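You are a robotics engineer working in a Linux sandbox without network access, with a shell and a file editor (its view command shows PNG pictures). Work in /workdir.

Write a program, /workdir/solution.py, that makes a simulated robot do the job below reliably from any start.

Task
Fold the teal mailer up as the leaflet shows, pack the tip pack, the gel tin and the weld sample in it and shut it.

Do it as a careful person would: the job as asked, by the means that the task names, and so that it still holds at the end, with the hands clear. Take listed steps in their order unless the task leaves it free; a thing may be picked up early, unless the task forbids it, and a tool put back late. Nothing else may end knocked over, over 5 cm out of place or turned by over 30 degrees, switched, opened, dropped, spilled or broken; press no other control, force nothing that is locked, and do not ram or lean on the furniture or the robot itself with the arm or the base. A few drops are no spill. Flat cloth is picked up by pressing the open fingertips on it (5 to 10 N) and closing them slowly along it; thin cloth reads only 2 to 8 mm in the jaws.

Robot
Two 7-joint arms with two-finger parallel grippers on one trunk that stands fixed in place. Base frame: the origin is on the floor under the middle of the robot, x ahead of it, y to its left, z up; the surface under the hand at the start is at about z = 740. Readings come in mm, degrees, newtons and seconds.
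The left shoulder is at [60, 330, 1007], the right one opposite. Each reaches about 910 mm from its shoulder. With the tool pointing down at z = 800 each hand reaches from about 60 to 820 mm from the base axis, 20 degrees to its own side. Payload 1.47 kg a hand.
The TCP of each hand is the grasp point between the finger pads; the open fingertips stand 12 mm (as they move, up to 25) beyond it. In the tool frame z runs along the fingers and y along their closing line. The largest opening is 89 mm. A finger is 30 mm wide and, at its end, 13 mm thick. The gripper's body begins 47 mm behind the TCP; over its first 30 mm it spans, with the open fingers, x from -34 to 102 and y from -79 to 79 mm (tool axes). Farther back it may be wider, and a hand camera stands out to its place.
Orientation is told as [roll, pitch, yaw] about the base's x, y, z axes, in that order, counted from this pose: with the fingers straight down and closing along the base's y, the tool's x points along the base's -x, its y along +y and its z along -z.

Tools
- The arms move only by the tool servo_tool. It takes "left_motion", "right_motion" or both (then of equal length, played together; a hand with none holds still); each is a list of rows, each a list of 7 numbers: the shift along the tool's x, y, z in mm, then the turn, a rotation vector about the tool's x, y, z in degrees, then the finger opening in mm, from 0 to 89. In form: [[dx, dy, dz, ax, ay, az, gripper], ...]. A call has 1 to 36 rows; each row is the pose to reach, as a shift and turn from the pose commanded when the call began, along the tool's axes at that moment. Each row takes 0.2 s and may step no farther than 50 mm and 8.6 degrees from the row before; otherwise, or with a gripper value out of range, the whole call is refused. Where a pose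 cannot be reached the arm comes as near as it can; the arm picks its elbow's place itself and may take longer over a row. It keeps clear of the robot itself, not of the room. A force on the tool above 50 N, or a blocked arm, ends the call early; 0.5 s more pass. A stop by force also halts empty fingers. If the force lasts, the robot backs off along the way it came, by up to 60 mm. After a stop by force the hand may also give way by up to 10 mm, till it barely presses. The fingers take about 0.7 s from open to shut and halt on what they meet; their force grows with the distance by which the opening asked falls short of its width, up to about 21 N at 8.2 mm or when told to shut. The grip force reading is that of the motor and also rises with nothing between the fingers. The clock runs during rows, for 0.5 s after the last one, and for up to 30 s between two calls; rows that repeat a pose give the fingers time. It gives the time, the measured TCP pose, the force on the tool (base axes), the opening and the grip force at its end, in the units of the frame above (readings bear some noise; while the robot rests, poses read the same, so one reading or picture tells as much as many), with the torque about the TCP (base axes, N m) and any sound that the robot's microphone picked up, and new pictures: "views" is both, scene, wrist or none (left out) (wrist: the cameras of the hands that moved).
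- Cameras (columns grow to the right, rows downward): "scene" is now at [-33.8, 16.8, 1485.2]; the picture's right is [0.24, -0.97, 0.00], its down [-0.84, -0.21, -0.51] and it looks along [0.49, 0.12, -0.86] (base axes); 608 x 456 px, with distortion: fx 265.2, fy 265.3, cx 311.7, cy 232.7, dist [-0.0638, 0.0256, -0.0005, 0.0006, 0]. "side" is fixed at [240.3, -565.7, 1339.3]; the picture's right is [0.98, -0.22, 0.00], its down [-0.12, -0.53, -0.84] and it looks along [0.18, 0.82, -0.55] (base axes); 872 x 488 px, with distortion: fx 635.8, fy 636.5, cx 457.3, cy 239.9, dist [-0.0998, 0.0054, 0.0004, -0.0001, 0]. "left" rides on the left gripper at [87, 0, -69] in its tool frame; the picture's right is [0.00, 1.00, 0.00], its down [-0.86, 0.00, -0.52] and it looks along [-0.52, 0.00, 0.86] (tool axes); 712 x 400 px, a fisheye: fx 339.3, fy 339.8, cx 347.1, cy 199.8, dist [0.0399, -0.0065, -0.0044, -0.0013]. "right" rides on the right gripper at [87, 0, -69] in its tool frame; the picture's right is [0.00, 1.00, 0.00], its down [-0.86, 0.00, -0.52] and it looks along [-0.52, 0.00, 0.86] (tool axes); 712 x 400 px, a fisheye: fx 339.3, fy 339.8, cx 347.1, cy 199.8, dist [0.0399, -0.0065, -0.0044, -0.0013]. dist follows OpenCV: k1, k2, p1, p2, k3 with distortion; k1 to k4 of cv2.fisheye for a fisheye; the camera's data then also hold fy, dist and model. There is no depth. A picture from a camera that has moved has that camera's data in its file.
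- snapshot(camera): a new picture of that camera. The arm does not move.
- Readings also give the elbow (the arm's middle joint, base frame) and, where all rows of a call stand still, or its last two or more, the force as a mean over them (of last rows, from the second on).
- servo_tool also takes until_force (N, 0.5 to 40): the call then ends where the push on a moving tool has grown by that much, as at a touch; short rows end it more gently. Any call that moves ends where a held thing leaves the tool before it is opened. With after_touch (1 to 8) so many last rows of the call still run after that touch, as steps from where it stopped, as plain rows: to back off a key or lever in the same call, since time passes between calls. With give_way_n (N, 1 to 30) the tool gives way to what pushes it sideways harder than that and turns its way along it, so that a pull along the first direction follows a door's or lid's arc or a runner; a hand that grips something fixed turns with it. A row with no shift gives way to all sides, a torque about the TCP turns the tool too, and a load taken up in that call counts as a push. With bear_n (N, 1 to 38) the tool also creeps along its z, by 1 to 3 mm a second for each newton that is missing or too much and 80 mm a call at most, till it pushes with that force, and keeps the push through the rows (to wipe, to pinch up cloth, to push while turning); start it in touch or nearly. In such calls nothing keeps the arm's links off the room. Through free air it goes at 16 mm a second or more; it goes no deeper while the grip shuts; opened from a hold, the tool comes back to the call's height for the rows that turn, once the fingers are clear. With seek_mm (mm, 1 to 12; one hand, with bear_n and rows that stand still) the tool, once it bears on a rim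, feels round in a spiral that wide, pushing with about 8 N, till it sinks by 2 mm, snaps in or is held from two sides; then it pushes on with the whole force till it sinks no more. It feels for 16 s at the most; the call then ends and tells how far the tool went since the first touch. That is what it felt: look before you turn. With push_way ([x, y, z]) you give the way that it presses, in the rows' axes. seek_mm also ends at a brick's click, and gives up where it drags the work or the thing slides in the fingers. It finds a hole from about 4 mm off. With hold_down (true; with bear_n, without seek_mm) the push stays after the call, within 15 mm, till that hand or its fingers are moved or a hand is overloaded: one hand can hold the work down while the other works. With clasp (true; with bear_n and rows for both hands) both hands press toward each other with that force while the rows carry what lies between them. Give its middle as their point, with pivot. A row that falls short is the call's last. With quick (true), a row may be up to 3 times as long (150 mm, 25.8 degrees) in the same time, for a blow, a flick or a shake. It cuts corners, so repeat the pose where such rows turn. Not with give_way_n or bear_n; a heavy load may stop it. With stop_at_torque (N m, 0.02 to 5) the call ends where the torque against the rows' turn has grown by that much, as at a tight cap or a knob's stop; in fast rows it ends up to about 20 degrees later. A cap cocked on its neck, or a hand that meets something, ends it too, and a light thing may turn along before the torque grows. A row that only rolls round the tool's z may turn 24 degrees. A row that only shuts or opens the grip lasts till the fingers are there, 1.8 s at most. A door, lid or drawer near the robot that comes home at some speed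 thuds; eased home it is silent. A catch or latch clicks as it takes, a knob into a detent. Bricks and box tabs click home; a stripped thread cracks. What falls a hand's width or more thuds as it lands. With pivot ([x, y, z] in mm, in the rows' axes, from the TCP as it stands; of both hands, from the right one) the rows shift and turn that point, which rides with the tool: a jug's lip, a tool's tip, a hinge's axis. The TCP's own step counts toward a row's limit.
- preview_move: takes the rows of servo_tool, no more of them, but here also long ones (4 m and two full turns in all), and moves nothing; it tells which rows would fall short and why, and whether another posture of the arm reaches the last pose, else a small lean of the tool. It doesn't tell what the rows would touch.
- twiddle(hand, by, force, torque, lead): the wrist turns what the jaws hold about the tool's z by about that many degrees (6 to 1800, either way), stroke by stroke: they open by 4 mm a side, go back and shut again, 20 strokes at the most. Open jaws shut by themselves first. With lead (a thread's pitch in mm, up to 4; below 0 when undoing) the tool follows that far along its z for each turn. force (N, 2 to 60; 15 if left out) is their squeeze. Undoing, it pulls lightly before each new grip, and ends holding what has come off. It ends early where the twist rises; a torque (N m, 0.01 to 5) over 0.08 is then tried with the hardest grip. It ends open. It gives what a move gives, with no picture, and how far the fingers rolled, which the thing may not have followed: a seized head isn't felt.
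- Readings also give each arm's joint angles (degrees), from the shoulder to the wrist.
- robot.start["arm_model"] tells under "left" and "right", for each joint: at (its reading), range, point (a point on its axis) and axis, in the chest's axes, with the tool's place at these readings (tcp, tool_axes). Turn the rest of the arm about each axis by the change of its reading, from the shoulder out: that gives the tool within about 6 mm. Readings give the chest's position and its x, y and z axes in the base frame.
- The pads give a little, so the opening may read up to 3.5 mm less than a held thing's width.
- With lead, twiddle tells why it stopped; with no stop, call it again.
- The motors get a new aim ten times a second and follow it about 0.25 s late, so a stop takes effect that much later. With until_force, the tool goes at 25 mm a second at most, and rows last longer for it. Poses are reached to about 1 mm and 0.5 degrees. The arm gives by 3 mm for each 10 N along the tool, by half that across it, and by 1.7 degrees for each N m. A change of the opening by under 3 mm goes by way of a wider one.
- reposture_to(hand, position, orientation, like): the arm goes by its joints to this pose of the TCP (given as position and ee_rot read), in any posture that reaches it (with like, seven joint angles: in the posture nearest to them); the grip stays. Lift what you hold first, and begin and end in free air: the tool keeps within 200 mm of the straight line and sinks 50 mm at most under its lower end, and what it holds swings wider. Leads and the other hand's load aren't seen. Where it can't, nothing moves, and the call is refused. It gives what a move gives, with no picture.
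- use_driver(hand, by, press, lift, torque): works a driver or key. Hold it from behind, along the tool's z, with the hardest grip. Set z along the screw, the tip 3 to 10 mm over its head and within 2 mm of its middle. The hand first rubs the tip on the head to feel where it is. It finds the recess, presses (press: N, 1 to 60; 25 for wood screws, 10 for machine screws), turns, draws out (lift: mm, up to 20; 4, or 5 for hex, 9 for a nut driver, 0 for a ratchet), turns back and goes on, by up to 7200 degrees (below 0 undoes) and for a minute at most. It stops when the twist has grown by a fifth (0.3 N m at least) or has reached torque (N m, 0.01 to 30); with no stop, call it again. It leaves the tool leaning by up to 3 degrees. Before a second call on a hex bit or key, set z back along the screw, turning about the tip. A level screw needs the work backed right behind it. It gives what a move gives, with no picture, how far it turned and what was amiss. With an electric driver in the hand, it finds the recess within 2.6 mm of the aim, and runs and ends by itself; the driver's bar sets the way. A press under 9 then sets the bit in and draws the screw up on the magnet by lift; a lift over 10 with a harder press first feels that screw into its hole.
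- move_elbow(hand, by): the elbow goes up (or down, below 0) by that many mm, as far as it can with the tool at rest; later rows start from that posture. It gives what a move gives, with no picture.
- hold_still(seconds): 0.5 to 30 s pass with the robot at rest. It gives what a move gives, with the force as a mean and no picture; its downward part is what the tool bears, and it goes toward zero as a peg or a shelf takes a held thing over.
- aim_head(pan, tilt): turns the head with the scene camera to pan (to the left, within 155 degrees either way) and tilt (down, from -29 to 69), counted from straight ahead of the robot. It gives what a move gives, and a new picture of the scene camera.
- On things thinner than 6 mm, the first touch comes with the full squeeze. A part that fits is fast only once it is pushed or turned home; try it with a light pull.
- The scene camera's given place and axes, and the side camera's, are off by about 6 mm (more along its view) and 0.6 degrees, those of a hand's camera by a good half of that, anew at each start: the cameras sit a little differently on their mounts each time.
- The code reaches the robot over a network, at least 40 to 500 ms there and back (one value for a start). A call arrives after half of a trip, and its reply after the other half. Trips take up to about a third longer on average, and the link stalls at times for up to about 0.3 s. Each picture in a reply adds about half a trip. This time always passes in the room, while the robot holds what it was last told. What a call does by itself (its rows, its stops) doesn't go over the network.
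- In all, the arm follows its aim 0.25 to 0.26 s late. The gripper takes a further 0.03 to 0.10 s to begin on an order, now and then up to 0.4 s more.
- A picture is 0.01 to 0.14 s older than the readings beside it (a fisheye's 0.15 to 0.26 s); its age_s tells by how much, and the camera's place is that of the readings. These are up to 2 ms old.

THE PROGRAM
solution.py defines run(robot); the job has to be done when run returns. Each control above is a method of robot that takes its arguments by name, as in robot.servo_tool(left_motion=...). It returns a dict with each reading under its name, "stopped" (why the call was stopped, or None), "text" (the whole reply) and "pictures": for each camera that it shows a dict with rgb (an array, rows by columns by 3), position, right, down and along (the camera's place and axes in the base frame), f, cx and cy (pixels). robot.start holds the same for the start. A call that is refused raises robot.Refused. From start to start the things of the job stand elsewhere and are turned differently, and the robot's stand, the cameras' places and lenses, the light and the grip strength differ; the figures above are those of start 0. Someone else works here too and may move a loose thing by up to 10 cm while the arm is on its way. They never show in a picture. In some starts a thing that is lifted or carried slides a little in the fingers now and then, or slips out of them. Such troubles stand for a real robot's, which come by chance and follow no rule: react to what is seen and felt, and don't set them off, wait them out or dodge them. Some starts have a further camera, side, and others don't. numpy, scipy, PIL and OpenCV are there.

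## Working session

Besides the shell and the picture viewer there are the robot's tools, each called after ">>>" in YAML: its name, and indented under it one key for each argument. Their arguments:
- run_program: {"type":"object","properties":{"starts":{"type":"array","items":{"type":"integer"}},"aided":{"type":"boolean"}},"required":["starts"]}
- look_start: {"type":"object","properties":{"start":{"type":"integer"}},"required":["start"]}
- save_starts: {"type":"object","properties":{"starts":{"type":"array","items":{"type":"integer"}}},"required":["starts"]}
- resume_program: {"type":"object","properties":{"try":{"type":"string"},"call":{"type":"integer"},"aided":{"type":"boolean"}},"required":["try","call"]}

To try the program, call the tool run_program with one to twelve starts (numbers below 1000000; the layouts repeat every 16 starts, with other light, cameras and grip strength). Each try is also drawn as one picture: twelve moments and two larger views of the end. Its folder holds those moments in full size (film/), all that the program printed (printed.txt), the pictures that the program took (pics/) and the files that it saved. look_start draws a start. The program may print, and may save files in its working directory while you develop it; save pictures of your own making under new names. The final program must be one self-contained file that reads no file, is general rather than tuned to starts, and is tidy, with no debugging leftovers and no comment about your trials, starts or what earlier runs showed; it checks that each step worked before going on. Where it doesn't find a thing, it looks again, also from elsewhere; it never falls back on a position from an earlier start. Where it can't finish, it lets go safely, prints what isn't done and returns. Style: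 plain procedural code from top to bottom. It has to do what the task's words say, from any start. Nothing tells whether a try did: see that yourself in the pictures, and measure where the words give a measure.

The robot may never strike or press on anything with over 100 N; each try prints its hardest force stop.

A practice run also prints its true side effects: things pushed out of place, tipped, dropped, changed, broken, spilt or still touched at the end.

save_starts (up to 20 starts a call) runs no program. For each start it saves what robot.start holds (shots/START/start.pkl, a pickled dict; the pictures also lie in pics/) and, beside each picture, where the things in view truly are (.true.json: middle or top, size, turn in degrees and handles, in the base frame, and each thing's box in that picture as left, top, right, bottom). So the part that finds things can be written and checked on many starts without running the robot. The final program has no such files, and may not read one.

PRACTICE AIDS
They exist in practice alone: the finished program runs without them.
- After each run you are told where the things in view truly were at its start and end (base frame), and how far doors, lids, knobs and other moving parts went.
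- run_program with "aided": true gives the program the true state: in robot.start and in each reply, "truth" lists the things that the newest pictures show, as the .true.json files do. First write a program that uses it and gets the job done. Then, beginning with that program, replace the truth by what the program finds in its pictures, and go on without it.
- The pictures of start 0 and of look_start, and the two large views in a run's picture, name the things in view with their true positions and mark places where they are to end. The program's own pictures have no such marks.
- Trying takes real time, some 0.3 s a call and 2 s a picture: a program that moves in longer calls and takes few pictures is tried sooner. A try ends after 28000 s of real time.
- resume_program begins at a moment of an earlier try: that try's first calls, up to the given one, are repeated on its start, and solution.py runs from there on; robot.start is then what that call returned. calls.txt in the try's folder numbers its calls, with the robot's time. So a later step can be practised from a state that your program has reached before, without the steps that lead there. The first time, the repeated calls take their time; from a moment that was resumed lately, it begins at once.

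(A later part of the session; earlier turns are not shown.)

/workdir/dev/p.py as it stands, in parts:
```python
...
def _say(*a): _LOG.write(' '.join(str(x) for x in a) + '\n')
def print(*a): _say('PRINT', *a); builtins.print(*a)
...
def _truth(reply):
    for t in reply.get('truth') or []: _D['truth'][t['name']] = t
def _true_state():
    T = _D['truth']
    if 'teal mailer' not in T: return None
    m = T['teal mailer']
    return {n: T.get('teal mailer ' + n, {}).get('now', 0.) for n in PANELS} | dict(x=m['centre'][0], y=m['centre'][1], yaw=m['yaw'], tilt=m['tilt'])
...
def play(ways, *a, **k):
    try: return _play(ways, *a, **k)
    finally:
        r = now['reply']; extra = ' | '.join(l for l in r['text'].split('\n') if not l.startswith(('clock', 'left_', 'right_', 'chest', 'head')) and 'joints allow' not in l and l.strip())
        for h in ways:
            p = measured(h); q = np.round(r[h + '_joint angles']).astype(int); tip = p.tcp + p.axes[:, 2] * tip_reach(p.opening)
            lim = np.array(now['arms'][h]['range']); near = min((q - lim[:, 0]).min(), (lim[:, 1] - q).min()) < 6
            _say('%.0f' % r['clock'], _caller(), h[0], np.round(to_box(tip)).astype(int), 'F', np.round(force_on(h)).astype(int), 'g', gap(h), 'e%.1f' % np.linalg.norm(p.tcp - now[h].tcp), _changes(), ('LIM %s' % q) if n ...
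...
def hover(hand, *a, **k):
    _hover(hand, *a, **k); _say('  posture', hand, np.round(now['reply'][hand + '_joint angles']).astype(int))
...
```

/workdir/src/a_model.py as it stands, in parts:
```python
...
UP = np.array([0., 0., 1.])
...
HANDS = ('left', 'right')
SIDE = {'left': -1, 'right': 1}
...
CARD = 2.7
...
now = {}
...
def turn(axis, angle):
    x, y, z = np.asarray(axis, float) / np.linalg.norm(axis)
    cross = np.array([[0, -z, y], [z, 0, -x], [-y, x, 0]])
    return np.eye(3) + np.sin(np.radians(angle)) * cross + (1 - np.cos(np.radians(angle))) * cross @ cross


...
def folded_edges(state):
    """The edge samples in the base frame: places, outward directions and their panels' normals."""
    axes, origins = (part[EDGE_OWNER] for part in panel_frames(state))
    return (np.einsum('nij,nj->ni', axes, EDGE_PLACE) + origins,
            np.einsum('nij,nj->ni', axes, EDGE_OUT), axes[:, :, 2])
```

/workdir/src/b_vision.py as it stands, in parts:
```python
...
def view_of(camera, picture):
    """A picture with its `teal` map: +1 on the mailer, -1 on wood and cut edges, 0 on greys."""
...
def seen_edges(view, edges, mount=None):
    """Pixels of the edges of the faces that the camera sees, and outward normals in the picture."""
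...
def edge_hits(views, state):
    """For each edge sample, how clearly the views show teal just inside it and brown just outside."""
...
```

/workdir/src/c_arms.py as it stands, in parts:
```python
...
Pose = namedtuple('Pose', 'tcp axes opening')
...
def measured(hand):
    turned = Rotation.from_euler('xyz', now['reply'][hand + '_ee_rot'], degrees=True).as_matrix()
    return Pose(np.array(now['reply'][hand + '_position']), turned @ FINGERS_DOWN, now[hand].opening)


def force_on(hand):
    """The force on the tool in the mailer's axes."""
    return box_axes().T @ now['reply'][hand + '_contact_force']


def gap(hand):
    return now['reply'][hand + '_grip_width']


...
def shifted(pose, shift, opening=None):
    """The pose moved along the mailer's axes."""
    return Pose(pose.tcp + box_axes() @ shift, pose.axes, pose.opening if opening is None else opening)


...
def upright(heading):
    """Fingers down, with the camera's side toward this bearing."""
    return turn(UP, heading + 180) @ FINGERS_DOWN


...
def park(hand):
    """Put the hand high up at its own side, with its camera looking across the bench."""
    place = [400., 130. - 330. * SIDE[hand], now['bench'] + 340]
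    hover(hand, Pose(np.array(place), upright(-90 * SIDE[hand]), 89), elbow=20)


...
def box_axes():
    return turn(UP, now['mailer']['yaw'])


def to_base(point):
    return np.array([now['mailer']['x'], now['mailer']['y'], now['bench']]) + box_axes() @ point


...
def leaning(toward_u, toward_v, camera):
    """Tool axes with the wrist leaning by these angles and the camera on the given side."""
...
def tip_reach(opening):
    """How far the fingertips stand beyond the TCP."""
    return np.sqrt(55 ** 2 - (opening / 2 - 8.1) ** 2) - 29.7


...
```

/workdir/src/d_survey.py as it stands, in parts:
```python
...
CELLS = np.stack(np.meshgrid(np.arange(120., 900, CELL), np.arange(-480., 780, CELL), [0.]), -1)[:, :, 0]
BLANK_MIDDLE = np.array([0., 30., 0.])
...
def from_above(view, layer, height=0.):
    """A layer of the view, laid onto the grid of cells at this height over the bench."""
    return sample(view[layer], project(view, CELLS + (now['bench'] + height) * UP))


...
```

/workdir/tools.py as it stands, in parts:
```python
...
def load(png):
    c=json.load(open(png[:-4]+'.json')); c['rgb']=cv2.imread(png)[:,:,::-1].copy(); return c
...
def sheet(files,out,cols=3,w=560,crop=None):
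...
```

>>> run_program:
  starts: [17,23,24,26]
  aided: true

```text
start 17: the program ran to its end; ended at 166 s after 72 calls; force stops 0; side effects: none; picture: runs/053_start17/film.png
truly, at the start (base frame, mm): teal mailer middle [438.0, 93.0, 741.0], turned -6.0 degrees; tip pack middle [375.0, -129.0, 748.0], turned 112.0 degrees; teal mailer inside top [438.0, 97.0, 743.0], turned -6.0 degrees; gel tin middle [412.0, -229.0, 749.0], turned -172.0 degrees; weld sample middle [469.0, -102.0, 749.0], turned 88.0 degrees; teal mailer back wall middle [446.0, 174.0, 741.0], turned to -0.0 degrees (shut 90.0, open 0.0); teal mailer lid middle [454.0, 252.0, 741.0], turned to -0.0 degrees (shut 90.0, open 0.0); teal mailer left back ear middle [334.0, 184.0, 741.0], turned to 0.0 degrees (shut 90.0, open 0.0); teal mailer left lid wing middle [352.0, 263.0, 741.0], turned to 0.0 degrees (shut 90.0, open 0.0); teal mailer left outer wall middle [316.0, 106.0, 741.0], turned to -0.0 degrees (shut 90.0, open 0.0); teal mailer right back ear middle [558.0, 161.0, 741.0], turned to 0.0 degrees (shut 90.0, open 0.0); teal mailer tuck flap middle [462.0, 327.0, 741.0], turned to -0.0 degrees (shut 90.0, open 0.0); teal mailer right lid wing middle [557.0, 242.0, 741.0], turned to 0.0 degrees (shut 90.0, open 0.0); teal mailer left wall top middle [284.0, 109.0, 741.0], turned to -0.0 degrees (shut 90.0, open 0.0); teal mailer front wall middle [430.0, 14.0, 741.0], turned to 0.0 degrees (shut 90.0, open 0.0); teal mailer right outer wall middle [560.0, 81.0, 741.0], turned to -0.0 degrees (shut 90.0, open 0.0)
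truly, at the end (base frame, mm): teal mailer middle [429.0, 119.0, 742.0], turned -14.0 degrees; tip pack middle [375.0, -129.0, 748.0], turned 112.0 degrees; teal mailer inside top [430.0, 123.0, 743.0], turned -14.0 degrees; gel tin middle [412.0, -229.0, 749.0], turned -172.0 degrees; weld sample middle [469.0, -102.0, 749.0], turned 88.0 degrees; teal mailer front wall middle [410.0, 41.0, 742.0], turned to 0.0 degrees (shut 90.0, open 0.0); teal mailer lid middle [468.0, 273.0, 741.0], turned to 0.0 degrees (shut 90.0, open 0.0); teal mailer back wall middle [449.0, 197.0, 742.0], turned to -0.0 degrees (shut 90.0, open 0.0); teal mailer left lid wing middle [368.0, 299.0, 742.0], turned to 0.2 degrees (shut 90.0, open 0.0); teal mailer right front ear middle [519.0, 15.0, 742.0], turned to 0.1 degrees (shut 90.0, open 0.0); teal mailer tuck flap middle [486.0, 346.0, 742.0], turned to 0.2 degrees (shut 90.0, open 0.0); teal mailer left back ear middle [339.0, 223.0, 742.0], turned to 0.2 degrees (shut 90.0, open 0.0); teal mailer left front ear middle [301.0, 69.0, 742.0], turned to 0.0 degrees (shut 90.0, open 0.0); teal mailer right lid wing middle [568.0, 249.0, 742.0], turned to 0.3 degrees (shut 90.0, open 0.0); teal mailer right back ear middle [557.0, 168.0, 742.0], turned to 0.3 degrees (shut 90.0, open 0.0); teal mailer right outer wall middle [548.0, 89.0, 742.0], turned to 0.0 degrees (shut 90.0, open 0.0)
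truly, parts that move: teal mailer back wall turns from 90 (shut) to 0 (open) degrees: -0 at the start, -0.1 to -0 on the way, -0 at the end; teal mailer lid turns from 90 (shut) to 0 (open) degrees: -0 at the start, -0 to -0 on the way, 0 at the end; teal mailer left back ear turns from 90 (shut) to 0 (open) degrees: 0 at the start, 0 to 0.2 on the way, 0.2 at the end; teal mailer left lid wing turns from 90 (shut) to 0 (open) degrees: 0 at the start, 0 to 0.2 on the way, 0.2 at the end; teal mailer left outer wall turns from 90 (shut) to 0 (open) degrees: -0 at the start, -0 to -0 on the way, 0 at the end; teal mailer right back ear turns from 90 (shut) to 0 (open) degrees: 0 at the start, 0 to 0.3 on the way, 0.3 at the end; teal mailer tuck flap turns from 90 (shut) to 0 (open) degrees: -0 at the start, -0 to 0.2 on the way, 0.2 at the end; teal mailer right lid wing turns from 90 (shut) to 0 (open) degrees: 0 at the start, 0 to 0.3 on the way, 0.3 at the end

start 23: the program ran to its end; ended at 138 s after 72 calls; force stops 0; side effects: none; picture: runs/053_start23/film.png
truly, at the start (base frame, mm): teal mailer middle [548.0, 218.0, 741.0], turned 52.0 degrees; tip pack middle [649.0, -30.0, 748.0], turned -74.0 degrees; teal mailer inside top [545.0, 220.0, 743.0], turned 52.0 degrees; gel tin middle [398.0, -109.0, 749.0], turned -41.0 degrees; weld sample middle [563.0, -55.0, 749.0], turned -126.0 degrees; teal mailer left lid wing middle [359.0, 236.0, 741.0], turned to 0.0 degrees (shut 90.0, open 0.0); teal mailer left back ear middle [416.0, 179.0, 741.0], turned to 0.0 degrees (shut 90.0, open 0.0); teal mailer left inner wall middle [432.0, 72.0, 741.0], turned to -0.0 degrees (shut 90.0, open 0.0); teal mailer lid middle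 [423.0, 317.0, 741.0], turned to -0.0 degrees (shut 90.0, open 0.0); teal mailer back wall middle [485.0, 268.0, 741.0], turned to -0.0 degrees (shut 90.0, open 0.0); teal mailer left wall top middle [452.0, 96.0, 741.0], turned to -0.0 degrees (shut 90.0, open 0.0); teal mailer left front ear middle [540.0, 80.0, 741.0], turned to -0.0 degrees (shut 90.0, open 0.0); teal mailer left outer wall middle [472.0, 122.0, 741.0], turned to -0.0 degrees (shut 90.0, open 0.0); teal mailer tuck flap middle [364.0, 364.0, 741.0], turned to -0.0 degrees (shut 90.0, open 0.0); teal mailer right lid wing middle [487.0, 398.0, 741.0], turned to 0.0 degrees (shut 90.0, open 0.0); teal mailer right back ear middle [556.0, 355.0, 741.0], turned to 0.0 degrees (shut 90.0, open 0.0)
truly, at the end (base frame, mm): teal mailer middle [544.0, 237.0, 742.0], turned 41.0 degrees; tip pack middle [649.0, -30.0, 748.0], turned -74.0 degrees; teal mailer inside top [541.0, 240.0, 743.0], turned 41.0 degrees; gel tin middle [398.0, -109.0, 749.0], turned -41.0 degrees; weld sample middle [563.0, -55.0, 749.0], turned -126.0 degrees; teal mailer left outer wall middle [452.0, 156.0, 742.0], turned to 0.0 degrees (shut 90.0, open 0.0); teal mailer right back ear middle [576.0, 370.0, 742.0], turned to 0.2 degrees (shut 90.0, open 0.0); teal mailer left front ear middle [511.0, 103.0, 742.0], turned to 0.1 degrees (shut 90.0, open 0.0); teal mailer right lid wing middle [516.0, 425.0, 742.0], turned to 0.4 degrees (shut 90.0, open 0.0); teal mailer left wall top middle [427.0, 135.0, 742.0], turned to 0.0 degrees (shut 90.0, open 0.0); teal mailer back wall middle [491.0, 298.0, 742.0], turned to -0.0 degrees (shut 90.0, open 0.0); teal mailer lid middle [439.0, 357.0, 742.0], turned to 0.0 degrees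 (shut 90.0, open 0.0); teal mailer left inner wall middle [404.0, 114.0, 742.0], turned to -0.0 degrees (shut 90.0, open 0.0); teal mailer front wall middle [597.0, 176.0, 742.0], turned to 0.1 degrees (shut 90.0, open 0.0); teal mailer left back ear middle [407.0, 222.0, 742.0], turned to 0.2 degrees (shut 90.0, open 0.0); teal mailer right outer wall middle [636.0, 318.0, 742.0], turned to 0.0 degrees (shut 90.0, open 0.0)
truly, parts that move: teal mailer left lid wing turns from 90 (shut) to 0 (open) degrees: 0 at the start, 0 to 0 on the way, -0 at the end; teal mailer left back ear turns from 90 (shut) to 0 (open) degrees: 0 at the start, 0 to 0.2 on the way, 0.2 at the end; teal mailer left inner wall turns from 90 (shut) to 0 (open) degrees: -0 at the start, -0 to -0 on the way, -0 at the end; teal mailer lid turns from 90 (shut) to 0 (open) degrees: -0 at the start, -0 to -0 on the way, 0 at the end; teal mailer back wall turns from 90 (shut) to 0 (open) degrees: -0 at the start, -0 to -0 on the way, -0 at the end; teal mailer left wall top turns from 90 (shut) to 0 (open) degrees: -0 at the start, -0 to -0 on the way, 0 at the end; teal mailer left front ear turns from 90 (shut) to 0 (open) degrees: -0 at the start, -0 to 0.1 on the way, 0.1 at the end; teal mailer left outer wall turns from 90 (shut) to 0 (open) degrees: -0 at the start, -0 to -0 on the way, 0 at the end

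start 24: the program ran to its end; ended at 130 s after 72 calls; force stops 0; side effects: none; picture: runs/053_start24/film.png
truly, at the start (base frame, mm): teal mailer middle [325.0, 281.0, 741.0], turned -91.0 degrees; tip pack middle [623.0, 97.0, 748.0], turned 41.0 degrees; teal mailer inside top [329.0, 281.0, 743.0], turned -91.0 degrees; gel tin middle [642.0, -60.0, 749.0], turned -180.0 degrees; weld sample middle [447.0, -34.0, 749.0], turned -133.0 degrees; practice torch middle [417.0, 670.0, 801.0], turned -90.0 degrees; teal mailer left lid wing middle [486.0, 382.0, 741.0], turned to 0.0 degrees (shut 90.0, open 0.0); teal mailer left back ear middle [405.0, 392.0, 741.0], turned to 0.0 degrees (shut 90.0, open 0.0); teal mailer right inner wall middle [323.0, 94.0, 741.0], turned to 0.0 degrees (shut 90.0, open 0.0); teal mailer left inner wall middle [327.0, 467.0, 741.0], turned to -0.0 degrees (shut 90.0, open 0.0); teal mailer right lid wing middle [483.0, 176.0, 741.0], turned to 0.0 degrees (shut 90.0, open 0.0); teal mailer right back ear middle [403.0, 167.0, 741.0], turned to 0.0 degrees (shut 90.0, open 0.0); teal mailer left wall top middle [327.0, 435.0, 741.0], turned to -0.0 degrees (shut 90.0, open 0.0); teal mailer right wall top middle [323.0, 126.0, 741.0], turned to -0.0 degrees (shut 90.0, open 0.0); teal mailer left outer wall middle [326.0, 403.0, 741.0], turned to -0.0 degrees (shut 90.0, open 0.0); teal mailer right outer wall middle [323.0, 158.0, 741.0], turned to -0.0 degrees (shut 90.0, open 0.0)
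truly, at the end (base frame, mm): teal mailer middle [319.0, 315.0, 742.0], turned -106.0 degrees; tip pack middle [623.0, 97.0, 748.0], turned 41.0 degrees; teal mailer inside top [323.0, 314.0, 743.0], turned -106.0 degrees; gel tin middle [642.0, -60.0, 749.0], turned -180.0 degrees; weld sample middle [447.0, -34.0, 749.0], turned -133.0 degrees; teal mailer left outer wall middle [352.0, 433.0, 742.0], turned to -0.0 degrees (shut 90.0, open 0.0); teal mailer right outer wall middle [286.0, 197.0, 742.0], turned to -0.0 degrees (shut 90.0, open 0.0); teal mailer right back ear middle [365.0, 186.0, 742.0], turned to 0.0 degrees (shut 90.0, open 0.0); teal mailer left wall top middle [361.0, 464.0, 742.0], turned to 0.1 degrees (shut 90.0, open 0.0); teal mailer right wall top middle [277.0, 166.0, 742.0], turned to 0.1 degrees (shut 90.0, open 0.0); teal mailer left back ear middle [426.0, 402.0, 742.0], turned to 0.1 degrees (shut 90.0, open 0.0); teal mailer left inner wall middle [369.0, 495.0, 742.0], turned to 0.0 degrees (shut 90.0, open 0.0); teal mailer right inner wall middle [268.0, 136.0, 742.0], turned to -0.0 degrees (shut 90.0, open 0.0); teal mailer left front ear middle [273.0, 445.0, 742.0], turned to 0.1 degrees (shut 90.0, open 0.0); teal mailer back wall middle [397.0, 293.0, 742.0], turned to 0.0 degrees (shut 90.0, open 0.0); teal mailer right front ear middle [212.0, 228.0, 742.0], turned to 0.0 degrees (shut 90.0, open 0.0)
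truly, parts that move: teal mailer left lid wing turns from 90 (shut) to 0 (open) degrees: 0 at the start, 0 to 0 on the way, -0 at the end; teal mailer left back ear turns from 90 (shut) to 0 (open) degrees: 0 at the start, 0 to 0.1 on the way, 0.1 at the end; teal mailer right inner wall turns from 90 (shut) to 0 (open) degrees: 0 at the start, 0 to 0 on the way, -0 at the end; teal mailer left inner wall turns from 90 (shut) to 0 (open) degrees: -0 at the start, -0 to -0 on the way, 0 at the end; teal mailer right lid wing turns from 90 (shut) to 0 (open) degrees: 0 at the start, 0 to 0 on the way, 0 at the end; teal mailer right back ear turns from 90 (shut) to 0 (open) degrees: 0 at the start, 0 to 0.1 on the way, 0 at the end; teal mailer left wall top turns from 90 (shut) to 0 (open) degrees: -0 at the start, -0 to 0.1 on the way, 0.1 at the end; teal mailer right wall top turns from 90 (shut) to 0 (open) degrees: -0 at the start, -0 to 0.1 on the way, 0.1 at the end

start 26: the program crashed; ended at 121 s after 61 calls; force stops 1, the hardest at 50 N; side effects: sample box is still touched; sample box left back ear is still touched; sample box right side is still touched; picture: runs/053_start26/film.png
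truly, at the start (base frame, mm): teal mailer middle [325.0, 155.0, 741.0], turned -68.0 degrees; tip pack middle [324.0, -168.0, 748.0], turned 170.0 degrees; teal mailer inside top [329.0, 157.0, 743.0], turned -68.0 degrees; gel tin middle [426.0, -144.0, 749.0], turned 2.0 degrees; weld sample middle [534.0, -118.0, 749.0], turned -175.0 degrees; teal mailer lid middle [473.0, 214.0, 741.0], turned to -0.0 degrees (shut 90.0, open 0.0); teal mailer tuck flap middle [543.0, 242.0, 741.0], turned to -0.0 degrees (shut 90.0, open 0.0); teal mailer left lid wing middle [435.0, 310.0, 741.0], turned to 0.0 degrees (shut 90.0, open 0.0); teal mailer back wall middle [400.0, 185.0, 741.0], turned to -0.0 degrees (shut 90.0, open 0.0); teal mailer left back ear middle [357.0, 289.0, 741.0], turned to 0.0 degrees (shut 90.0, open 0.0); teal mailer right lid wing middle [511.0, 119.0, 741.0], turned to 0.0 degrees (shut 90.0, open 0.0); leaflet middle [720.0, 174.0, 873.0], turned -92.0 degrees; teal mailer right back ear middle [440.0, 80.0, 741.0], turned to 0.0 degrees (shut 90.0, open 0.0); teal mailer left outer wall middle [279.0, 269.0, 741.0], turned to -0.0 degrees (shut 90.0, open 0.0); teal mailer right inner wall middle [394.0, -18.0, 741.0], turned to -0.0 degrees (shut 90.0, open 0.0); teal mailer left wall top middle [267.0, 299.0, 741.0], turned to -0.0 degrees (shut 90.0, open 0.0)
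truly, at the end (base frame, mm): teal mailer middle [323.0, 165.0, 741.0], turned -68.0 degrees; tip pack middle [324.0, -168.0, 748.0], turned 170.0 degrees; teal mailer inside top [326.0, 167.0, 743.0], turned -68.0 degrees; gel tin middle [426.0, -144.0, 749.0], turned 2.0 degrees; weld sample middle [534.0, -118.0, 749.0], turned -175.0 degrees; teal mailer left back ear middle [355.0, 299.0, 741.0], turned to -0.0 degrees (shut 90.0, open 0.0); teal mailer right outer wall middle [368.0, 52.0, 741.0], turned to 0.0 degrees (shut 90.0, open 0.0); teal mailer right wall top middle [380.0, 22.0, 742.0], turned to 0.1 degrees (shut 90.0, open 0.0); teal mailer right front ear middle [290.0, 32.0, 742.0], turned to 0.1 degrees (shut 90.0, open 0.0); teal mailer left outer wall middle [278.0, 279.0, 742.0], turned to 0.0 degrees (shut 90.0, open 0.0); teal mailer left lid wing middle [433.0, 320.0, 742.0], turned to 0.0 degrees (shut 90.0, open 0.0); teal mailer right back ear middle [438.0, 90.0, 742.0], turned to 0.1 degrees (shut 90.0, open 0.0); teal mailer left wall top middle [266.0, 309.0, 742.0], turned to -0.0 degrees (shut 90.0, open 0.0); teal mailer right inner wall middle [391.0, -8.0, 742.0], turned to 0.0 degrees (shut 90.0, open 0.0); teal mailer back wall middle [398.0, 195.0, 741.0], turned to 0.0 degrees (shut 90.0, open 0.0); teal mailer left inner wall middle [254.0, 339.0, 742.0], turned to -0.0 degrees (shut 90.0, open 0.0)
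truly, parts that move: teal mailer lid turns from 90 (shut) to 0 (open) degrees: -0 at the start, -0 to -0 on the way, -0 at the end; teal mailer tuck flap turns from 90 (shut) to 0 (open) degrees: -0 at the start, -0 to -0 on the way, -0 at the end; teal mailer left lid wing turns from 90 (shut) to 0 (open) degrees: 0 at the start, 0 to 0 on the way, 0 at the end; teal mailer back wall turns from 90 (shut) to 0 (open) degrees: -0 at the start, -0 to -0 on the way, 0 at the end; teal mailer left back ear turns from 90 (shut) to 0 (open) degrees: 0 at the start, 0 to 0 on the way, -0 at the end; teal mailer right lid wing turns from 90 (shut) to 0 (open) degrees: 0 at the start, 0 to 0 on the way, -0 at the end; teal mailer right back ear turns from 90 (shut) to 0 (open) degrees: 0 at the start, 0 to 0.1 on the way, 0.1 at the end; teal mailer left outer wall turns from 90 (shut) to 0 (open) degrees: -0 at the start, -0 to -0 on the way, 0 at the end
Traceback (most recent call last):
  File "solution.py", line 637, in run
    a = to_base(BLANK_MIDDLE); y = now['mailer']['yaw']; drag_stroke(np.array(shift), angle)
                                                         ~~~~~~~~~~~^^^^^^^^^^^^^^^^^^^^^^^^
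  File "solution.py", line 559, in drag_stroke
    both([(t, -3) for t in (0.2, 0.4, 0.6, 0.8, 1)], step=8, spin=3)
    ~~~~^^^^^^^^^^^^^^^^^^^^^^^^^^^^^^^^^^^^^^^^^^^^^^^^^^^^^^^^^^^^
  File "solution.py", line 555, in both
    play({hand: [poses(*stage)[hand] for stage in stages] for hand in HANDS}, **options)
    ~~~~^^^^^^^^^^^^^^^^^^^^^^^^^^^^^^^^^^^^^^^^^^^^^^^^^^^^^^^^^^^^^^^^^^^^^^^^^^^^^^^^
  File "solution.py", line 593, in play
    try: return _play(ways, *a, **k)
                ~~~~~^^^^^^^^^^^^^^^
  File "solution.py", line 307, in play
    require('as much as was asked' in stop, stop)
    ~~~~~~~^^^^^^^^^^^^^^^^^^^^^^^^^^^^^^^^^^^^^^
  File "solution.py", line 32, in require
    raise Failed(trouble)
<run_path>.Failed: stopped in row 4 (right hand): the force on the tool passed its limit at 50 N (the readings are from after the stop); the commanded pose is now the measured one
```

```bash
cd /workdir; for d in $(ls -d runs/* | tail -4); do echo $d; grep -E "^t[01]|bench|moved|checkp" $d/log.txt | cut -c1-300; done; ./lg 1 | tail -32
```

```text
runs/053_start17
t0 1797861639.4222696
47 feel_bench<survey l [ 0 29  3] F [-1  1  0] g 0.2 e0.0   stopped in row 19 (left hand): the force on the tool changed by as much as was asked; the commanded pose now lies on the row's line, as far along as the tool got
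48 feel_bench<survey l [-1 29 63] F [-1  0  0] g 0.2 e1.2   
bench 739.9997242654047 err [-0.6  0.9  0.1] {} {'scene': array([-0.9,  1.7, -8. , -0.1, -0.5,  0.7]), 'left': array([-1. , -3.8, -3.7, -0.3,  0.1,  0.1]), 'right': array([ 1.2,  1.4,  0.2, -0.4,  0.1, -0. ])}
== checkpoint survey 123.9 real 193 err [-0.6  0.9  0.1] {}
moved [-9.8 24.1  0. ] -0.1371385271433141 err [-0.5 -0.  -0.1] {}
moved [5.6 0.2 0. ] -7.971723278610789 err [-0.  -0.1 -0. ] {}
t1 1797861905.1169288
runs/053_start23
t0 1797861639.9745548
39 feel_bench<survey l [ 2 31  3] F [-1 -1  0] g 0.0 e0.0   stopped in row 19 (left hand): the force on the tool changed by as much as was asked; the commanded pose now lies on the row's line, as far along as the tool got
40 feel_bench<survey l [-1 33 61] F [0 1 0] g 0.0 e3.3   
bench 739.7997242654047 err [-0.   0.4 -0.3] {} {'scene': array([ 0.1,  2.7, -5.2, -0.1, -0.4, -0.1]), 'left': array([-0.1,  1.2, -1.5, -0.1,  0.2, -0.2]), 'right': array([ 0.7, -2. ,  0.1,  0.1,  0.3, -0.1])}
== checkpoint survey 107.5 real 179 err [-0.   0.4 -0.3] {}
moved [-8.1 22.7  0. ] 0.6184860608860419 err [0.1 1.4 0.4] {}
moved [7.5 0.8 0. ] -10.90824416805269 err [-0.3  1.1  0.4] {}
t1 1797861878.6209486
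runs/053_start24
t0 1797861640.0697703
37 feel_bench<survey l [ 0 30  3] F [0 0 1] g 0.0 e0.0   stopped in row 19 (left hand): the force on the tool changed by as much as was asked; the commanded pose now lies on the row's line, as far along as the tool got
38 feel_bench<survey l [ 1 29 63] F [-1  0  0] g 0.0 e2.0   
bench 739.9997242654047 err [ 0.3 -1.2  0.4] {} {'scene': array([ 4. , -1.3, -0.9,  0.1,  0.6, -0.2]), 'left': array([ 1.1,  0.3,  1.1,  0.2, -0. ,  0.1]), 'right': array([-0.9, -2.8,  1.4, -0.5, -0.1,  0.2])}
== checkpoint survey 99.5 real 167 err [ 0.3 -1.2  0.4] {}
moved [-11.7  26.7   0. ] -0.1501161094561354 err [ 0.6 -0.5  0.2] {}
moved [4.5 0.1 0. ] -14.889359121140856 err [ 0.2 -0.7  0.3] {}
t1 1797861864.8847306
runs/053_start26
t0 1797861639.4360387
39 feel_bench<survey l [-1 30  3] F [0 1 1] g 0.0 e0.0   stopped in row 19 (left hand): the force on the tool changed by as much as was asked; the commanded pose now lies on the row's line, as far along as the tool got
40 feel_bench<survey l [ 0 31 63] F [ 0 -1  0] g 0.0 e0.9   
bench 739.8997242654046 err [ 0.8  1.1 -0.2] {} {'scene': array([-0.4, -0.5,  2.4, -0.2,  0.1,  0.2]), 'left': array([ 0.8,  1.5, -6.8, -0.5,  0.4,  0.2]), 'right': array([-0.3,  3. ,  1.9, -0.2, -0. ,  0.4])}
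== checkpoint survey 102.8 real 175 err [ 0.8  1.1 -0.2] {}
54 hover<hover l [-73 133 278] F [1 0 0] g 88.9 e1.3 
58 travel<hover l [-70 59 239] F [0 0 0] g 88.9 e1.2 
 posture L [ 10 -36 -7 147 17 68 -102]
61 hover<hover l [-71 58 281] F [ 0 -2 0] g 88.9 e1.9 
67 travel<hover l [-254 182 328] F [0 1 0] g 88.9 e0.4 
 posture L [ 17 -26 -29 120 -13 84 82]
68 hover<hover r [359 -62 328] F [ 0 0 -1] g 88.9 e0.8 
73 travel<hover r [ 62 27 119] F [0 0 0] g 88.9 e2.8 
 posture R [-13 27 66 125 -23 30 65]
76 hover<hover r [ 61 30 279] F [ 0 0 -1] g 88.9 e2.6 
79 travel<hover r [125 54 238] F [0 1 1] g 88.9 e1.9 
 posture R [-41 23 90 117 -12 49 53]
81 hover<hover r [125 54 278] F [ 0 -1 0] g 88.9 e1.9 
86 travel<hover r [ 71 3 239] F [0 0 0] g 88.9 e1.2 
 posture R [-45 23 102 123 -15 46 -36]
88 hover<hover r [ 72 4 277] F [0 0 0] g 88.9 e3.0 
93 travel<hover r [360 -61 328] F [0 1 0] g 88.9 e0.9 
 posture R [ 55 -25 -27 120 -11 83 122]
bench 739.8997242654046 err [ 0.8 1.1 -0.2] {} {scene:array([-0.4, -0.5, 2.4, -0.2, 0.1, 0.2]), left:array([ 0.8, 1.5, -6.8, -0.5, 0.4, 0.2]), right:array([-0.3, 3. , 1.9, -0.2, -0. , 0.4])}
== checkpoint survey 102.8 real 175 err [ 0.8 1.1 -0.2] {}
104 hover<hover l [-255 182 315] F [0 0 0] g 0.0 e0.2 
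109 travel<hover l [-117 76 125] F [0 0 0] g 0.0 e1.7 
 posture L [ 5 -29 -7 158 12 52 -8]
110 hover<hover r [358 -62 315] F [1 0 1] g 0.0 e0.9 
116 travel<hover r [116 -17 125] F [-1 0 0] g 0.0 e1.3 
 posture R [-39 16 89 133 -12 38 58]
118 drag_stroke l [-95 67 24] F [0 0 0] g 0.0 e1.7 
118 drag_stroke r [94 -6 22] F [0 0 1] g 0.0 e2.5 
120 drag_stroke l [-94 68 3] F [-1 -4 9] g 0.0 e2.7 
120 drag_stroke r [93 -6 4] F [ 1 -1 6] g 0.0 e2.9 
121 drag_stroke l [-104 70 4] F [-1 0 1] g 0.0 e0.0 x:323, y:165 stops so far:1, the hardest at 50 N | stopped in row 4 (R hand):the force on the tool passed its limit at 50 N (the readings are from after the stop); the commanded pose is now the measured one
121 drag_stroke r [82 -7 4] F [ 0 -1 3] g 0.0 e0.0 stops so far:1, the hardest at 50 N | stopped in row 4 (R hand):the force on the tool passed its limit at 50 N (the readings are from after the stop); the commanded pose is now the measured one
```

```bash
cd /workdir && for d in runs/053_start17 runs/053_start23 runs/053_start24; do echo $d; grep -E "drag_stroke" $d/log.txt | cut -c1-150 | sed -n '3,6p;11,14p'; done; grep -h "dragged\|drag err" runs/02[0-4]*/log.txt runs/01[5-9]*/log.txt 2>/dev/null | head -12; python3 - <<'EOF'
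import tools,glob
tools.sheet(['runs/053_start26/film/'+f for f in sorted(__import__('os').listdir('runs/053_start26/film'))[-2:]],'tmp/a.png',2,700)
EOF
```

```text
runs/053_start17
144 drag_stroke l [-10 128   4] F [-3  1  6] g 0.0 e2.8   
144 drag_stroke r [ 11 -70   4] F [-1 -1  5] g 0.0 e2.8   
146 drag_stroke l [-29 157   4] F [ 0 -2  4] g 0.0 e2.8 x:428, y:118  
146 drag_stroke r [ -6 -42   3] F [ 1 -2  7] g 0.0 e3.1   
157 drag_stroke l [-28 125   4] F [-2  1  6] g 0.0 e2.9   
157 drag_stroke r [ 29 -67   4] F [-1 -2  5] g 0.0 e3.2   
160 drag_stroke l [  7 129   4] F [-3  1  6] g 0.0 e2.8 x:430, yaw:-14  
160 drag_stroke r [ -3 -70   4] F [4 0 5] g 0.0 e4.9   
runs/053_start23
123 drag_stroke l [78 90  4] F [-2  2  7] g 0.1 e3.3   
123 drag_stroke r [-77 -32   4] F [-2  0  5] g 0.0 e3.3   
125 drag_stroke l [ 92 117   4] F [-1 -3  9] g 0.1 e5.8 x:541, y:240  
125 drag_stroke r [-64  -3   4] F [-3 -2  8] g 0.0 e3.2   
132 drag_stroke l [ 66 101   4] F [-2  1  7] g 0.1 e3.9   
132 drag_stroke r [-66 -45   4] F [-1  0  2] g 0.0 e3.4   
135 drag_stroke l [88 75  4] F [-2  4  9] g 0.1 e3.0 x:544, y:237, yaw:41  
135 drag_stroke r [-88 -17   4] F [ 2 -2  5] g 0.0 e3.3   
runs/053_start24
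116 drag_stroke l [-100   29    3] F [ 0 -2  6] g 0.0 e2.4   
116 drag_stroke r [101  31   4] F [ 3 -1  5] g 0.1 e2.8   
118 drag_stroke l [-131   14    3] F [3 1 9] g 0.0 e2.4 x:314, y:307  
118 drag_stroke r [72 17  4] F [3 1 7] g 0.1 e3.3   
125 drag_stroke l [-99  11   4] F [2 0 5] g 0.0 e2.7   
125 drag_stroke r [99 49  4] F [1 0 4] g 0.1 e3.0   
128 drag_stroke l [-99  45   3] F [-1 -3 10] g 0.0 e2.6 x:319, y:316, yaw:-106  
128 drag_stroke r [100  16   4] F [2 1 6] g 0.1 e3.3   
```

View /workdir/tmp/a.png

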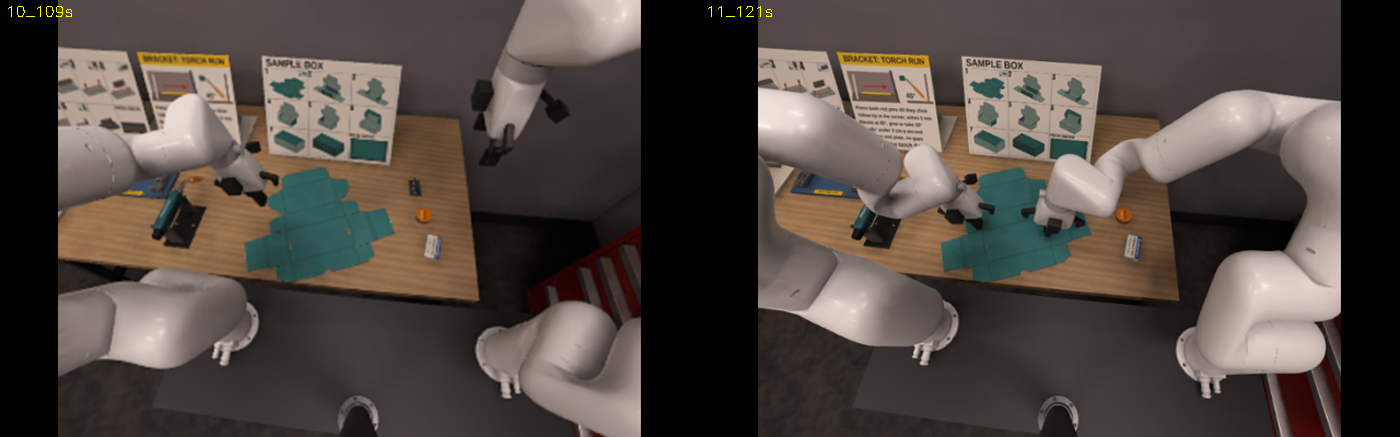

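```bash
cd /workdir && cat > dev/x2.py <<'EOF'
def run(robot):
    now.update(robot=robot, reply=robot.start, clicks=0, bench=740., arms=robot.start['arm_model'], mailer={'x': 0., 'y': 0., 'yaw': 0.}, mount={c: np.zeros(6) for c in ('scene', *HANDS)})
    for hand in HANDS:
        now[hand] = Pose(None, None, min(89., gap(hand))); now[hand] = measured(hand)
    _truth(robot.start); now['mailer'] = _true_state()
    for hand in HANDS: park(hand)
    for hand, s in SIDE.items(): hover(hand, Pose(to_base(BLANK_MIDDLE) + [0, -130 * s, 150], upright(0), 0))
    def stroke(dy, angle, r, lean, sink, step, g, head):
        now['mailer'] = _true_state(); m0 = dict(now['mailer']); c = to_base((0, 0, 0))
        def P(h, t, z):
            s = SIDE[h]; spun = turn(UP, t * angle); R = spun @ leaning(lean * s, 0, (0, 1, 0) if head == 0 else (-1, 0, 0) if s < 0 else (-1,0,0))
            low = min((R @ [x, y, 0])[2] for x in (-13, 13) for y in (-g / 2 - 6, g / 2 + 6))
            return Pose(c + [0, t * dy, 0] + spun @ box_axes() @ [s * r, 0, CARD - low + z] - tip_reach(g) * R[:, 2], R, g)
        both = lambda st, **k: play({h: [P(h, *x) for x in st] for h in HANDS}, **k)
        both([(0, 20)]); both([(0, 3), (0, -sink)], step=3); f0 = [int(force_on(h)[2]) for h in HANDS]; bad = ''
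        try: both([(t, -sink) for t in (.25, .5, .75, 1)], step=step, spin=8)
        except Failed: bad = 'STOP'
        f1 = [np.round(force_on(h)).astype(int) for h in HANDS]
        play({h: [shifted(now[h], (0, 0, 20), g + 6 * (g > 0))] for h in HANDS}); m = _true_state()
        _say('RES', dict(dy=dy, a=angle, r=r, lean=lean, sink=sink, step=step, g=g), '->', m['x'] - m0['x'], m['y'] - m0['y'], m['yaw'] - m0['yaw'], f0, *f1, bad)
    for r, lean, sink, step, g in ((120, 0, 3, 8, 0), (120, 0, 3, 2.5, 0), (120, 0, 3, 20, 0), (120, 0, 1.5, 8, 0), (120, 0, 6, 8, 0), (120, 12, 3, 8, 0), (185, 0, 3, 8, 0), (185, 0, 3, 3, 0), (185, 0, 6, 8, 0), (150, 0, 3, 8, 70), (150, 0, 5, 3, 70)):
        for dy, a in ((-40, 0), (40, 0), (0, 20), (0, -20)): stroke(dy, a, r, lean, sink, step, g, 0)
EOF
./mk p.py x2.py
```

```text
(no output)
```

>>> run_program:
  starts: [11]
  aided: true

```text
start 11: the program ran to its end; ended at 361 s after 193 calls; force stops 1, the hardest at 50 N; side effects: none; picture: runs/054_start11/film.png
truly, at the start (base frame, mm): teal mailer middle [367.0, 165.0, 741.0], turned -90.0 degrees; tip pack middle [251.0, -191.0, 748.0], turned -174.0 degrees; teal mailer inside top [371.0, 165.0, 743.0], turned -90.0 degrees; gel tin middle [353.0, -122.0, 749.0], turned 15.0 degrees; weld sample middle [273.0, -77.0, 749.0], turned -141.0 degrees; teal mailer back wall middle [447.0, 165.0, 741.0], turned to -0.0 degrees (shut 90.0, open 0.0); teal mailer left back ear middle [445.0, 278.0, 741.0], turned to 0.0 degrees (shut 90.0, open 0.0); teal mailer lid middle [526.0, 166.0, 741.0], turned to -0.0 degrees (shut 90.0, open 0.0); teal mailer left outer wall middle [366.0, 287.0, 741.0], turned to -0.0 degrees (shut 90.0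, open 0.0); teal mailer left lid wing middle [526.0, 269.0, 741.0], turned to 0.0 degrees (shut 90.0, open 0.0); teal mailer right back ear middle [446.0, 53.0, 741.0], turned to 0.0 degrees (shut 90.0, open 0.0); teal mailer front wall middle [286.0, 165.0, 741.0], turned to 0.0 degrees (shut 90.0, open 0.0); teal mailer left wall top middle [366.0, 320.0, 741.0], turned to -0.0 degrees (shut 90.0, open 0.0); teal mailer right outer wall middle [367.0, 42.0, 741.0], turned to -0.0 degrees (shut 90.0, open 0.0); teal mailer right lid wing middle [527.0, 63.0, 741.0], turned to 0.0 degrees (shut 90.0, open 0.0); teal mailer left front ear middle [287.0, 277.0, 741.0], turned to -0.0 degrees (shut 90.0, open 0.0)
truly, at the end (base frame, mm): teal mailer middle [416.0, 245.0, 742.0], turned -93.0 degrees; tip pack middle [251.0, -191.0, 748.0], turned -174.0 degrees; teal mailer inside top [420.0, 245.0, 743.0], turned -93.0 degrees; gel tin middle [353.0, -122.0, 749.0], turned 15.0 degrees; weld sample middle [273.0, -77.0, 749.0], turned -141.0 degrees; teal mailer left wall top middle [423.0, 400.0, 742.0], turned to -0.0 degrees (shut 90.0, open 0.0); teal mailer right wall top middle [409.0, 91.0, 742.0], turned to 0.0 degrees (shut 90.0, open 0.0); teal mailer right outer wall middle [410.0, 123.0, 742.0], turned to -0.0 degrees (shut 90.0, open 0.0); teal mailer left outer wall middle [422.0, 368.0, 742.0], turned to -0.0 degrees (shut 90.0, open 0.0); teal mailer left inner wall middle [425.0, 432.0, 742.0], turned to 0.0 degrees (shut 90.0, open 0.0); teal mailer right inner wall middle [407.0, 59.0, 742.0], turned to -0.0 degrees (shut 90.0, open 0.0); teal mailer right back ear middle [490.0, 129.0, 742.0], turned to 0.1 degrees (shut 90.0, open 0.0); teal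 mailer left back ear middle [500.0, 354.0, 742.0], turned to 0.1 degrees (shut 90.0, open 0.0); teal mailer right front ear middle [332.0, 137.0, 742.0], turned to 0.1 degrees (shut 90.0, open 0.0); teal mailer left front ear middle [342.0, 361.0, 742.0], turned to 0.2 degrees (shut 90.0, open 0.0); teal mailer right lid wing middle [571.0, 135.0, 742.0], turned to 0.1 degrees (shut 90.0, open 0.0)
truly, parts that move: teal mailer back wall turns from 90 (shut) to 0 (open) degrees: -0 at the start, -0 to -0 on the way, 0 at the end; teal mailer left back ear turns from 90 (shut) to 0 (open) degrees: 0 at the start, 0 to 0.1 on the way, 0.1 at the end; teal mailer lid turns from 90 (shut) to 0 (open) degrees: -0 at the start, -0 to -0 on the way, -0 at the end; teal mailer left outer wall turns from 90 (shut) to 0 (open) degrees: -0 at the start, -0.1 to -0 on the way, -0 at the end; teal mailer left lid wing turns from 90 (shut) to 0 (open) degrees: 0 at the start, 0 to 0 on the way, 0 at the end; teal mailer right back ear turns from 90 (shut) to 0 (open) degrees: 0 at the start, 0 to 0.1 on the way, 0.1 at the end; teal mailer front wall turns from 90 (shut) to 0 (open) degrees: 0 at the start, 0 to 0.2 on the way, 0.2 at the end; teal mailer left wall top turns from 90 (shut) to 0 (open) degrees: -0 at the start, -0.4 to 0.8 on the way, -0 at the end
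```

```bash
cd /workdir && W=200 ./lg 1 | grep RES | sed 's/RES //'
```

```text
{dy:-40, a:0, r:120, lean:0, sink:3, step:8, g:0} -> 0.0 -30.0 0.0 [8, 7] [-3 0 6] [-2 0 6] 
{dy:40, a:0, r:120, lean:0, sink:3, step:8, g:0} -> 2.0 33.0 -1.0 [4, 9] [ 2 -1 5] [4 1 8] 
{dy:0, a:20, r:120, lean:0, sink:3, step:8, g:0} -> 5.0 2.0 12.0 [4, 7] [0 2 6] [ 1 -4 7] 
{dy:0, a:-20, r:120, lean:0, sink:3, step:8, g:0} -> -2.0 3.0 -12.0 [6, 7] [-2 -3 6] [0 3 5] 
{dy:-40, a:0, r:120, lean:0, sink:3, step:2.5, g:0} -> 1.0 -28.0 0.0 [5, 4] [-2 -2 8] [-2 -1 6] 
{dy:40, a:0, r:120, lean:0, sink:3, step:2.5, g:0} -> 2.0 34.0 0.0 [4, 8] [ 3 -1 6] [3 2 9] 
{dy:0, a:20, r:120, lean:0, sink:3, step:2.5, g:0} -> 3.0 1.0 12.0 [5, 6] [-1 2 4] [ 2 -4 9] 
{dy:0, a:-20, r:120, lean:0, sink:3, step:2.5, g:0} -> 1.0 1.0 -12.0 [5, 7] [ 0 -4 10] [4 2 8] 
{dy:-40, a:0, r:120, lean:0, sink:3, step:20, g:0} -> 1.0 -26.0 0.0 [6, 8] [-2 -1 7] [-2 0 6] 
{dy:40, a:0, r:120, lean:0, sink:3, step:20, g:0} -> 1.0 27.0 -1.0 [7, 4] [3 0 6] [ 2 -1 6] 
{dy:0, a:20, r:120, lean:0, sink:3, step:20, g:0} -> 6.0 3.0 8.0 [6, 8] [-2 2 3] [ 1 -3 8] 
{dy:0, a:-20, r:120, lean:0, sink:3, step:20, g:0} -> -3.0 2.0 -11.0 [6, 6] [-1 -4 9] [1 3 6] 
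{dy:-40, a:0, r:120, lean:0, sink:1.5, step:8, g:0} -> 1.0 -28.0 0.0 [1, 4] [0 0 3] [-1 1 5] 
{dy:40, a:0, r:120, lean:0, sink:1.5, step:8, g:0} -> 2.0 30.0 0.0 [2, 2] [2 0 3] [ 3 -1 6] 
{dy:0, a:20, r:120, lean:0, sink:1.5, step:8, g:0} -> 1.0 1.0 8.0 [2, 7] [-1 1 3] [ 1 -1 3] 
{dy:0, a:-20, r:120, lean:0, sink:1.5, step:8, g:0} -> -9.0 5.0 -9.0 [1, 7] [ 0 -1 5] [-1 3 6] 
{dy:-40, a:0, r:120, lean:0, sink:6, step:8, g:0} -> 1.0 -29.0 0.0 [13, 12] [-5 -2 13] [-4 -1 11] 
{dy:40, a:0, r:120, lean:0, sink:6, step:8, g:0} -> 2.0 33.0 -1.0 [17, 13] [ 5 -1 13] [ 6 1 14] 
{dy:0, a:20, r:120, lean:0, sink:6, step:8, g:0} -> 2.0 0.0 12.0 [12, 13] [-2 4 8] [ 2 -4 12] 
{dy:0, a:-20, r:120, lean:0, sink:6, step:8, g:0} -> 3.0 1.0 -13.0 [11, 11] [-2 -7 16] [ 2 4 12] 
{dy:-40, a:0, r:120, lean:12, sink:3, step:8, g:0} -> 2.0 -29.0 0.0 [5, 5] [-3 -1 7] [-1 0 4] 
{dy:40, a:0, r:120, lean:12, sink:3, step:8, g:0} -> 1.0 33.0 -1.0 [4, 6] [4 0 6] [3 0 8] 
{dy:0, a:20, r:120, lean:12, sink:3, step:8, g:0} -> 2.0 2.0 13.0 [5, 6] [-1 3 6] [ 3 -3 8] 
{dy:0, a:-20, r:120, lean:12, sink:3, step:8, g:0} -> -1.0 2.0 -13.0 [3, 5] [-2 -3 7] [1 0 8] 
{dy:-40, a:0, r:185, lean:0, sink:3, step:8, g:0} -> 1.0 -26.0 0.0 [7, 6] [-2 0 5] [-2 0 6] 
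{dy:40, a:0, r:185, lean:0, sink:3, step:8, g:0} -> 2.0 30.0 -1.0 [9, 7] [3 1 8] [3 0 7] 
{dy:0, a:20, r:185, lean:0, sink:3, step:8, g:0} -> 0.0 2.0 14.0 [7, 6] [0 2 7] [ 3 -4 9] 
{dy:0, a:-20, r:185, lean:0, sink:3, step:8, g:0} -> 2.0 2.0 -14.0 [4, 5] [-1 -3 11] [2 2 8] 
{dy:-40, a:0, r:185, lean:0, sink:3, step:3, g:0} -> 0.0 -24.0 0.0 [6, 6] [-3 -2 8] [-2 1 6] 
{dy:40, a:0, r:185, lean:0, sink:3, step:3, g:0} -> 2.0 31.0 -1.0 [9, 7] [3 0 8] [5 1 9] 
{dy:0, a:20, r:185, lean:0, sink:3, step:3, g:0} -> 1.0 3.0 14.0 [7, 6] [-1 3 6] [ 2 -2 9] 
{dy:0, a:-20, r:185, lean:0, sink:3, step:3, g:0} -> 2.0 2.0 -15.0 [6, 4] [-2 -4 9] [1 3 8] 
{dy:-40, a:0, r:185, lean:0, sink:6, step:8, g:0} -> 1.0 -25.0 1.0 [9, 14] [-5 -2 10] [-4 -1 11] 
{dy:40, a:0, r:185, lean:0, sink:6, step:8, g:0} -> 3.0 32.0 -1.0 [11, 18] [ 4 0 10] [ 6 0 16] 
{dy:0, a:20, r:185, lean:0, sink:6, step:8, g:0} -> 0.0 3.0 14.0 [15, 12] [-1 3 10] [ 0 -4 11] 
{dy:0, a:-20, r:185, lean:0, sink:6, step:8, g:0} -> 3.0 2.0 -15.0 [17, 11] [-2 -7 16] [ 3 5 12] 
{dy:-40, a:0, r:150, lean:0, sink:3, step:8, g:70} -> 1.0 -19.0 0.0 [2, 5] [-4 -1 8] [-1 0 7] 
{dy:40, a:0, r:150, lean:0, sink:3, step:8, g:70} -> 0.0 22.0 0.0 [10, 6] [ 4 0 10] [ 4 1 10] 
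{dy:0, a:20, r:150, lean:0, sink:3, step:8, g:70} -> -1.0 0.0 13.0 [9, 6] [-1 4 6] [ 0 -2 6] 
{dy:0, a:-20, r:150, lean:0, sink:3, step:8, g:70} -> 3.0 0.0 -15.0 [8, 10] [-1 -4 10] [0 3 5] 
{dy:-40, a:0, r:150, lean:0, sink:5, step:3, g:70} -> 3.0 -17.0 0.0 [13, 8] [-6 -4 15] [-3 -2 9] 
{dy:40, a:0, r:150, lean:0, sink:5, step:3, g:70} -> -1.0 18.0 0.0 [16, 11] [ 5 2 12] [ 4 1 12] 
{dy:0, a:20, r:150, lean:0, sink:5, step:3, g:70} -> 2.0 1.0 14.0 [13, 11] [-2 4 10] [ 1 -3 9] 
{dy:0, a:-20, r:150, lean:0, sink:5, step:3, g:70} -> 1.0 0.0 -2.0 [16, 14] [ 1 -1 4] [-1 0 2] STOP
```

```bash
cd /workdir && cat > vv.py <<'EOF'
import pickle,glob,time,sys,os
exec(''.join(open(f).read() for f in sorted(glob.glob('/workdir/src/*.py'))))
np.set_printoptions(precision=1,suppress=True,linewidth=200)
def loadv(f,mount=None):
    d=pickle.load(open(f,'rb')); now['bench']=d['bench']; now['mount']=mount or d['mount']; now['mailer']=dict(d['belief'])
    for h in HANDS: now[h]=Pose(*d['hands'][h])
    d['views']=[view_of(c,dict(p,rgb=cv2.imdecode(p['rgb'],1))) for c,p in d['pics'].items()]; return d
def rundir(r,s): return glob.glob('/workdir/runs/%03d_start%d'%(r,s))[0]
def cp(r,s,name): return pickle.load(open(rundir(r,s)+'/cp_%s.pkl'%name,'rb'))
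def draw(view,state,k=1.):
    im=cv2.resize(view['rgb'][:,:,::-1],None,fx=k,fy=k,interpolation=cv2.INTER_CUBIC); px=seen_edges(view,folded_edges(state))[0]; hit=edge_hits([view],state)
    for p,h in zip(px,hit):
        if abs(p).max()<900: cv2.circle(im,tuple(int(x) for x in (p+.5)*k),1,(0,255,255) if h>.3 else (255,0,255),-1)
    return im
def grid(ims,cols,out='/workdir/tmp/a.png'):
    ims=[cv2.cvtColor(i,cv2.COLOR_GRAY2BGR) if i.ndim==2 else i for i in ims]
    h=max(i.shape[0] for i in ims); w=max(i.shape[1] for i in ims); ims=[cv2.copyMakeBorder(i,0,h-i.shape[0],0,w-i.shape[1],0) for i in ims]
    while len(ims)%cols: ims.append(ims[0]*0)
    cv2.imwrite(out,np.vstack([np.hstack(ims[i:i+cols]) for i in range(0,len(ims),cols)]))
def label(im,t): im=np.ascontiguousarray(im); cv2.putText(im,str(t),(4,14),0,.45,(255,255,0),1); return im
def mapim(a): return np.ascontiguousarray(np.swapaxes(a,0,1)[::-1,::-1])
EOF
cat > v2.py <<'EOF'
from vv import *
ims=[]
for s in (17,23,24,26):
    m=cp(53,s,'survey')['mount']; fs=sorted(glob.glob(rundir(53,s)+'/v*survey*.pkl')); V=[v for f in fs for v in loadv(f,m)['views']]
    W=[]
    for v in V:
        rgb=from_above(v,'smooth'); c=np.log((rgb[...,[0,2]]+6)/(rgb[...,1:2]+6))
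        mid=(abs(CELLS[...,0]-450)<170)&(abs(CELLS[...,1]-150)<330)&(from_above(v,'teal')<-.3)
        ref=np.median(c[mid],0); W.append(np.linalg.norm(c-ref,axis=2)/np.linalg.norm(ref)); 
    print(s,ref.round(2).tolist())
    ims+=[mapim(np.uint8(from_above(V[i],'smooth'))[...,::-1]) for i in (0,2)]+[mapim(np.uint8(np.clip(W[0]*255,0,255))),mapim(np.uint8(np.clip(sum(w<.4 for w in W)*60,0,255)))]
grid(ims,4)
EOF
python3 v2.py
```

```text
17 [0.23999999463558197, -0.3199999928474426]
23 [0.2199999988079071, -0.2800000011920929]
24 [0.20000000298023224, -0.2800000011920929]
26 [0.27000001072883606, -0.33000001311302185]
```

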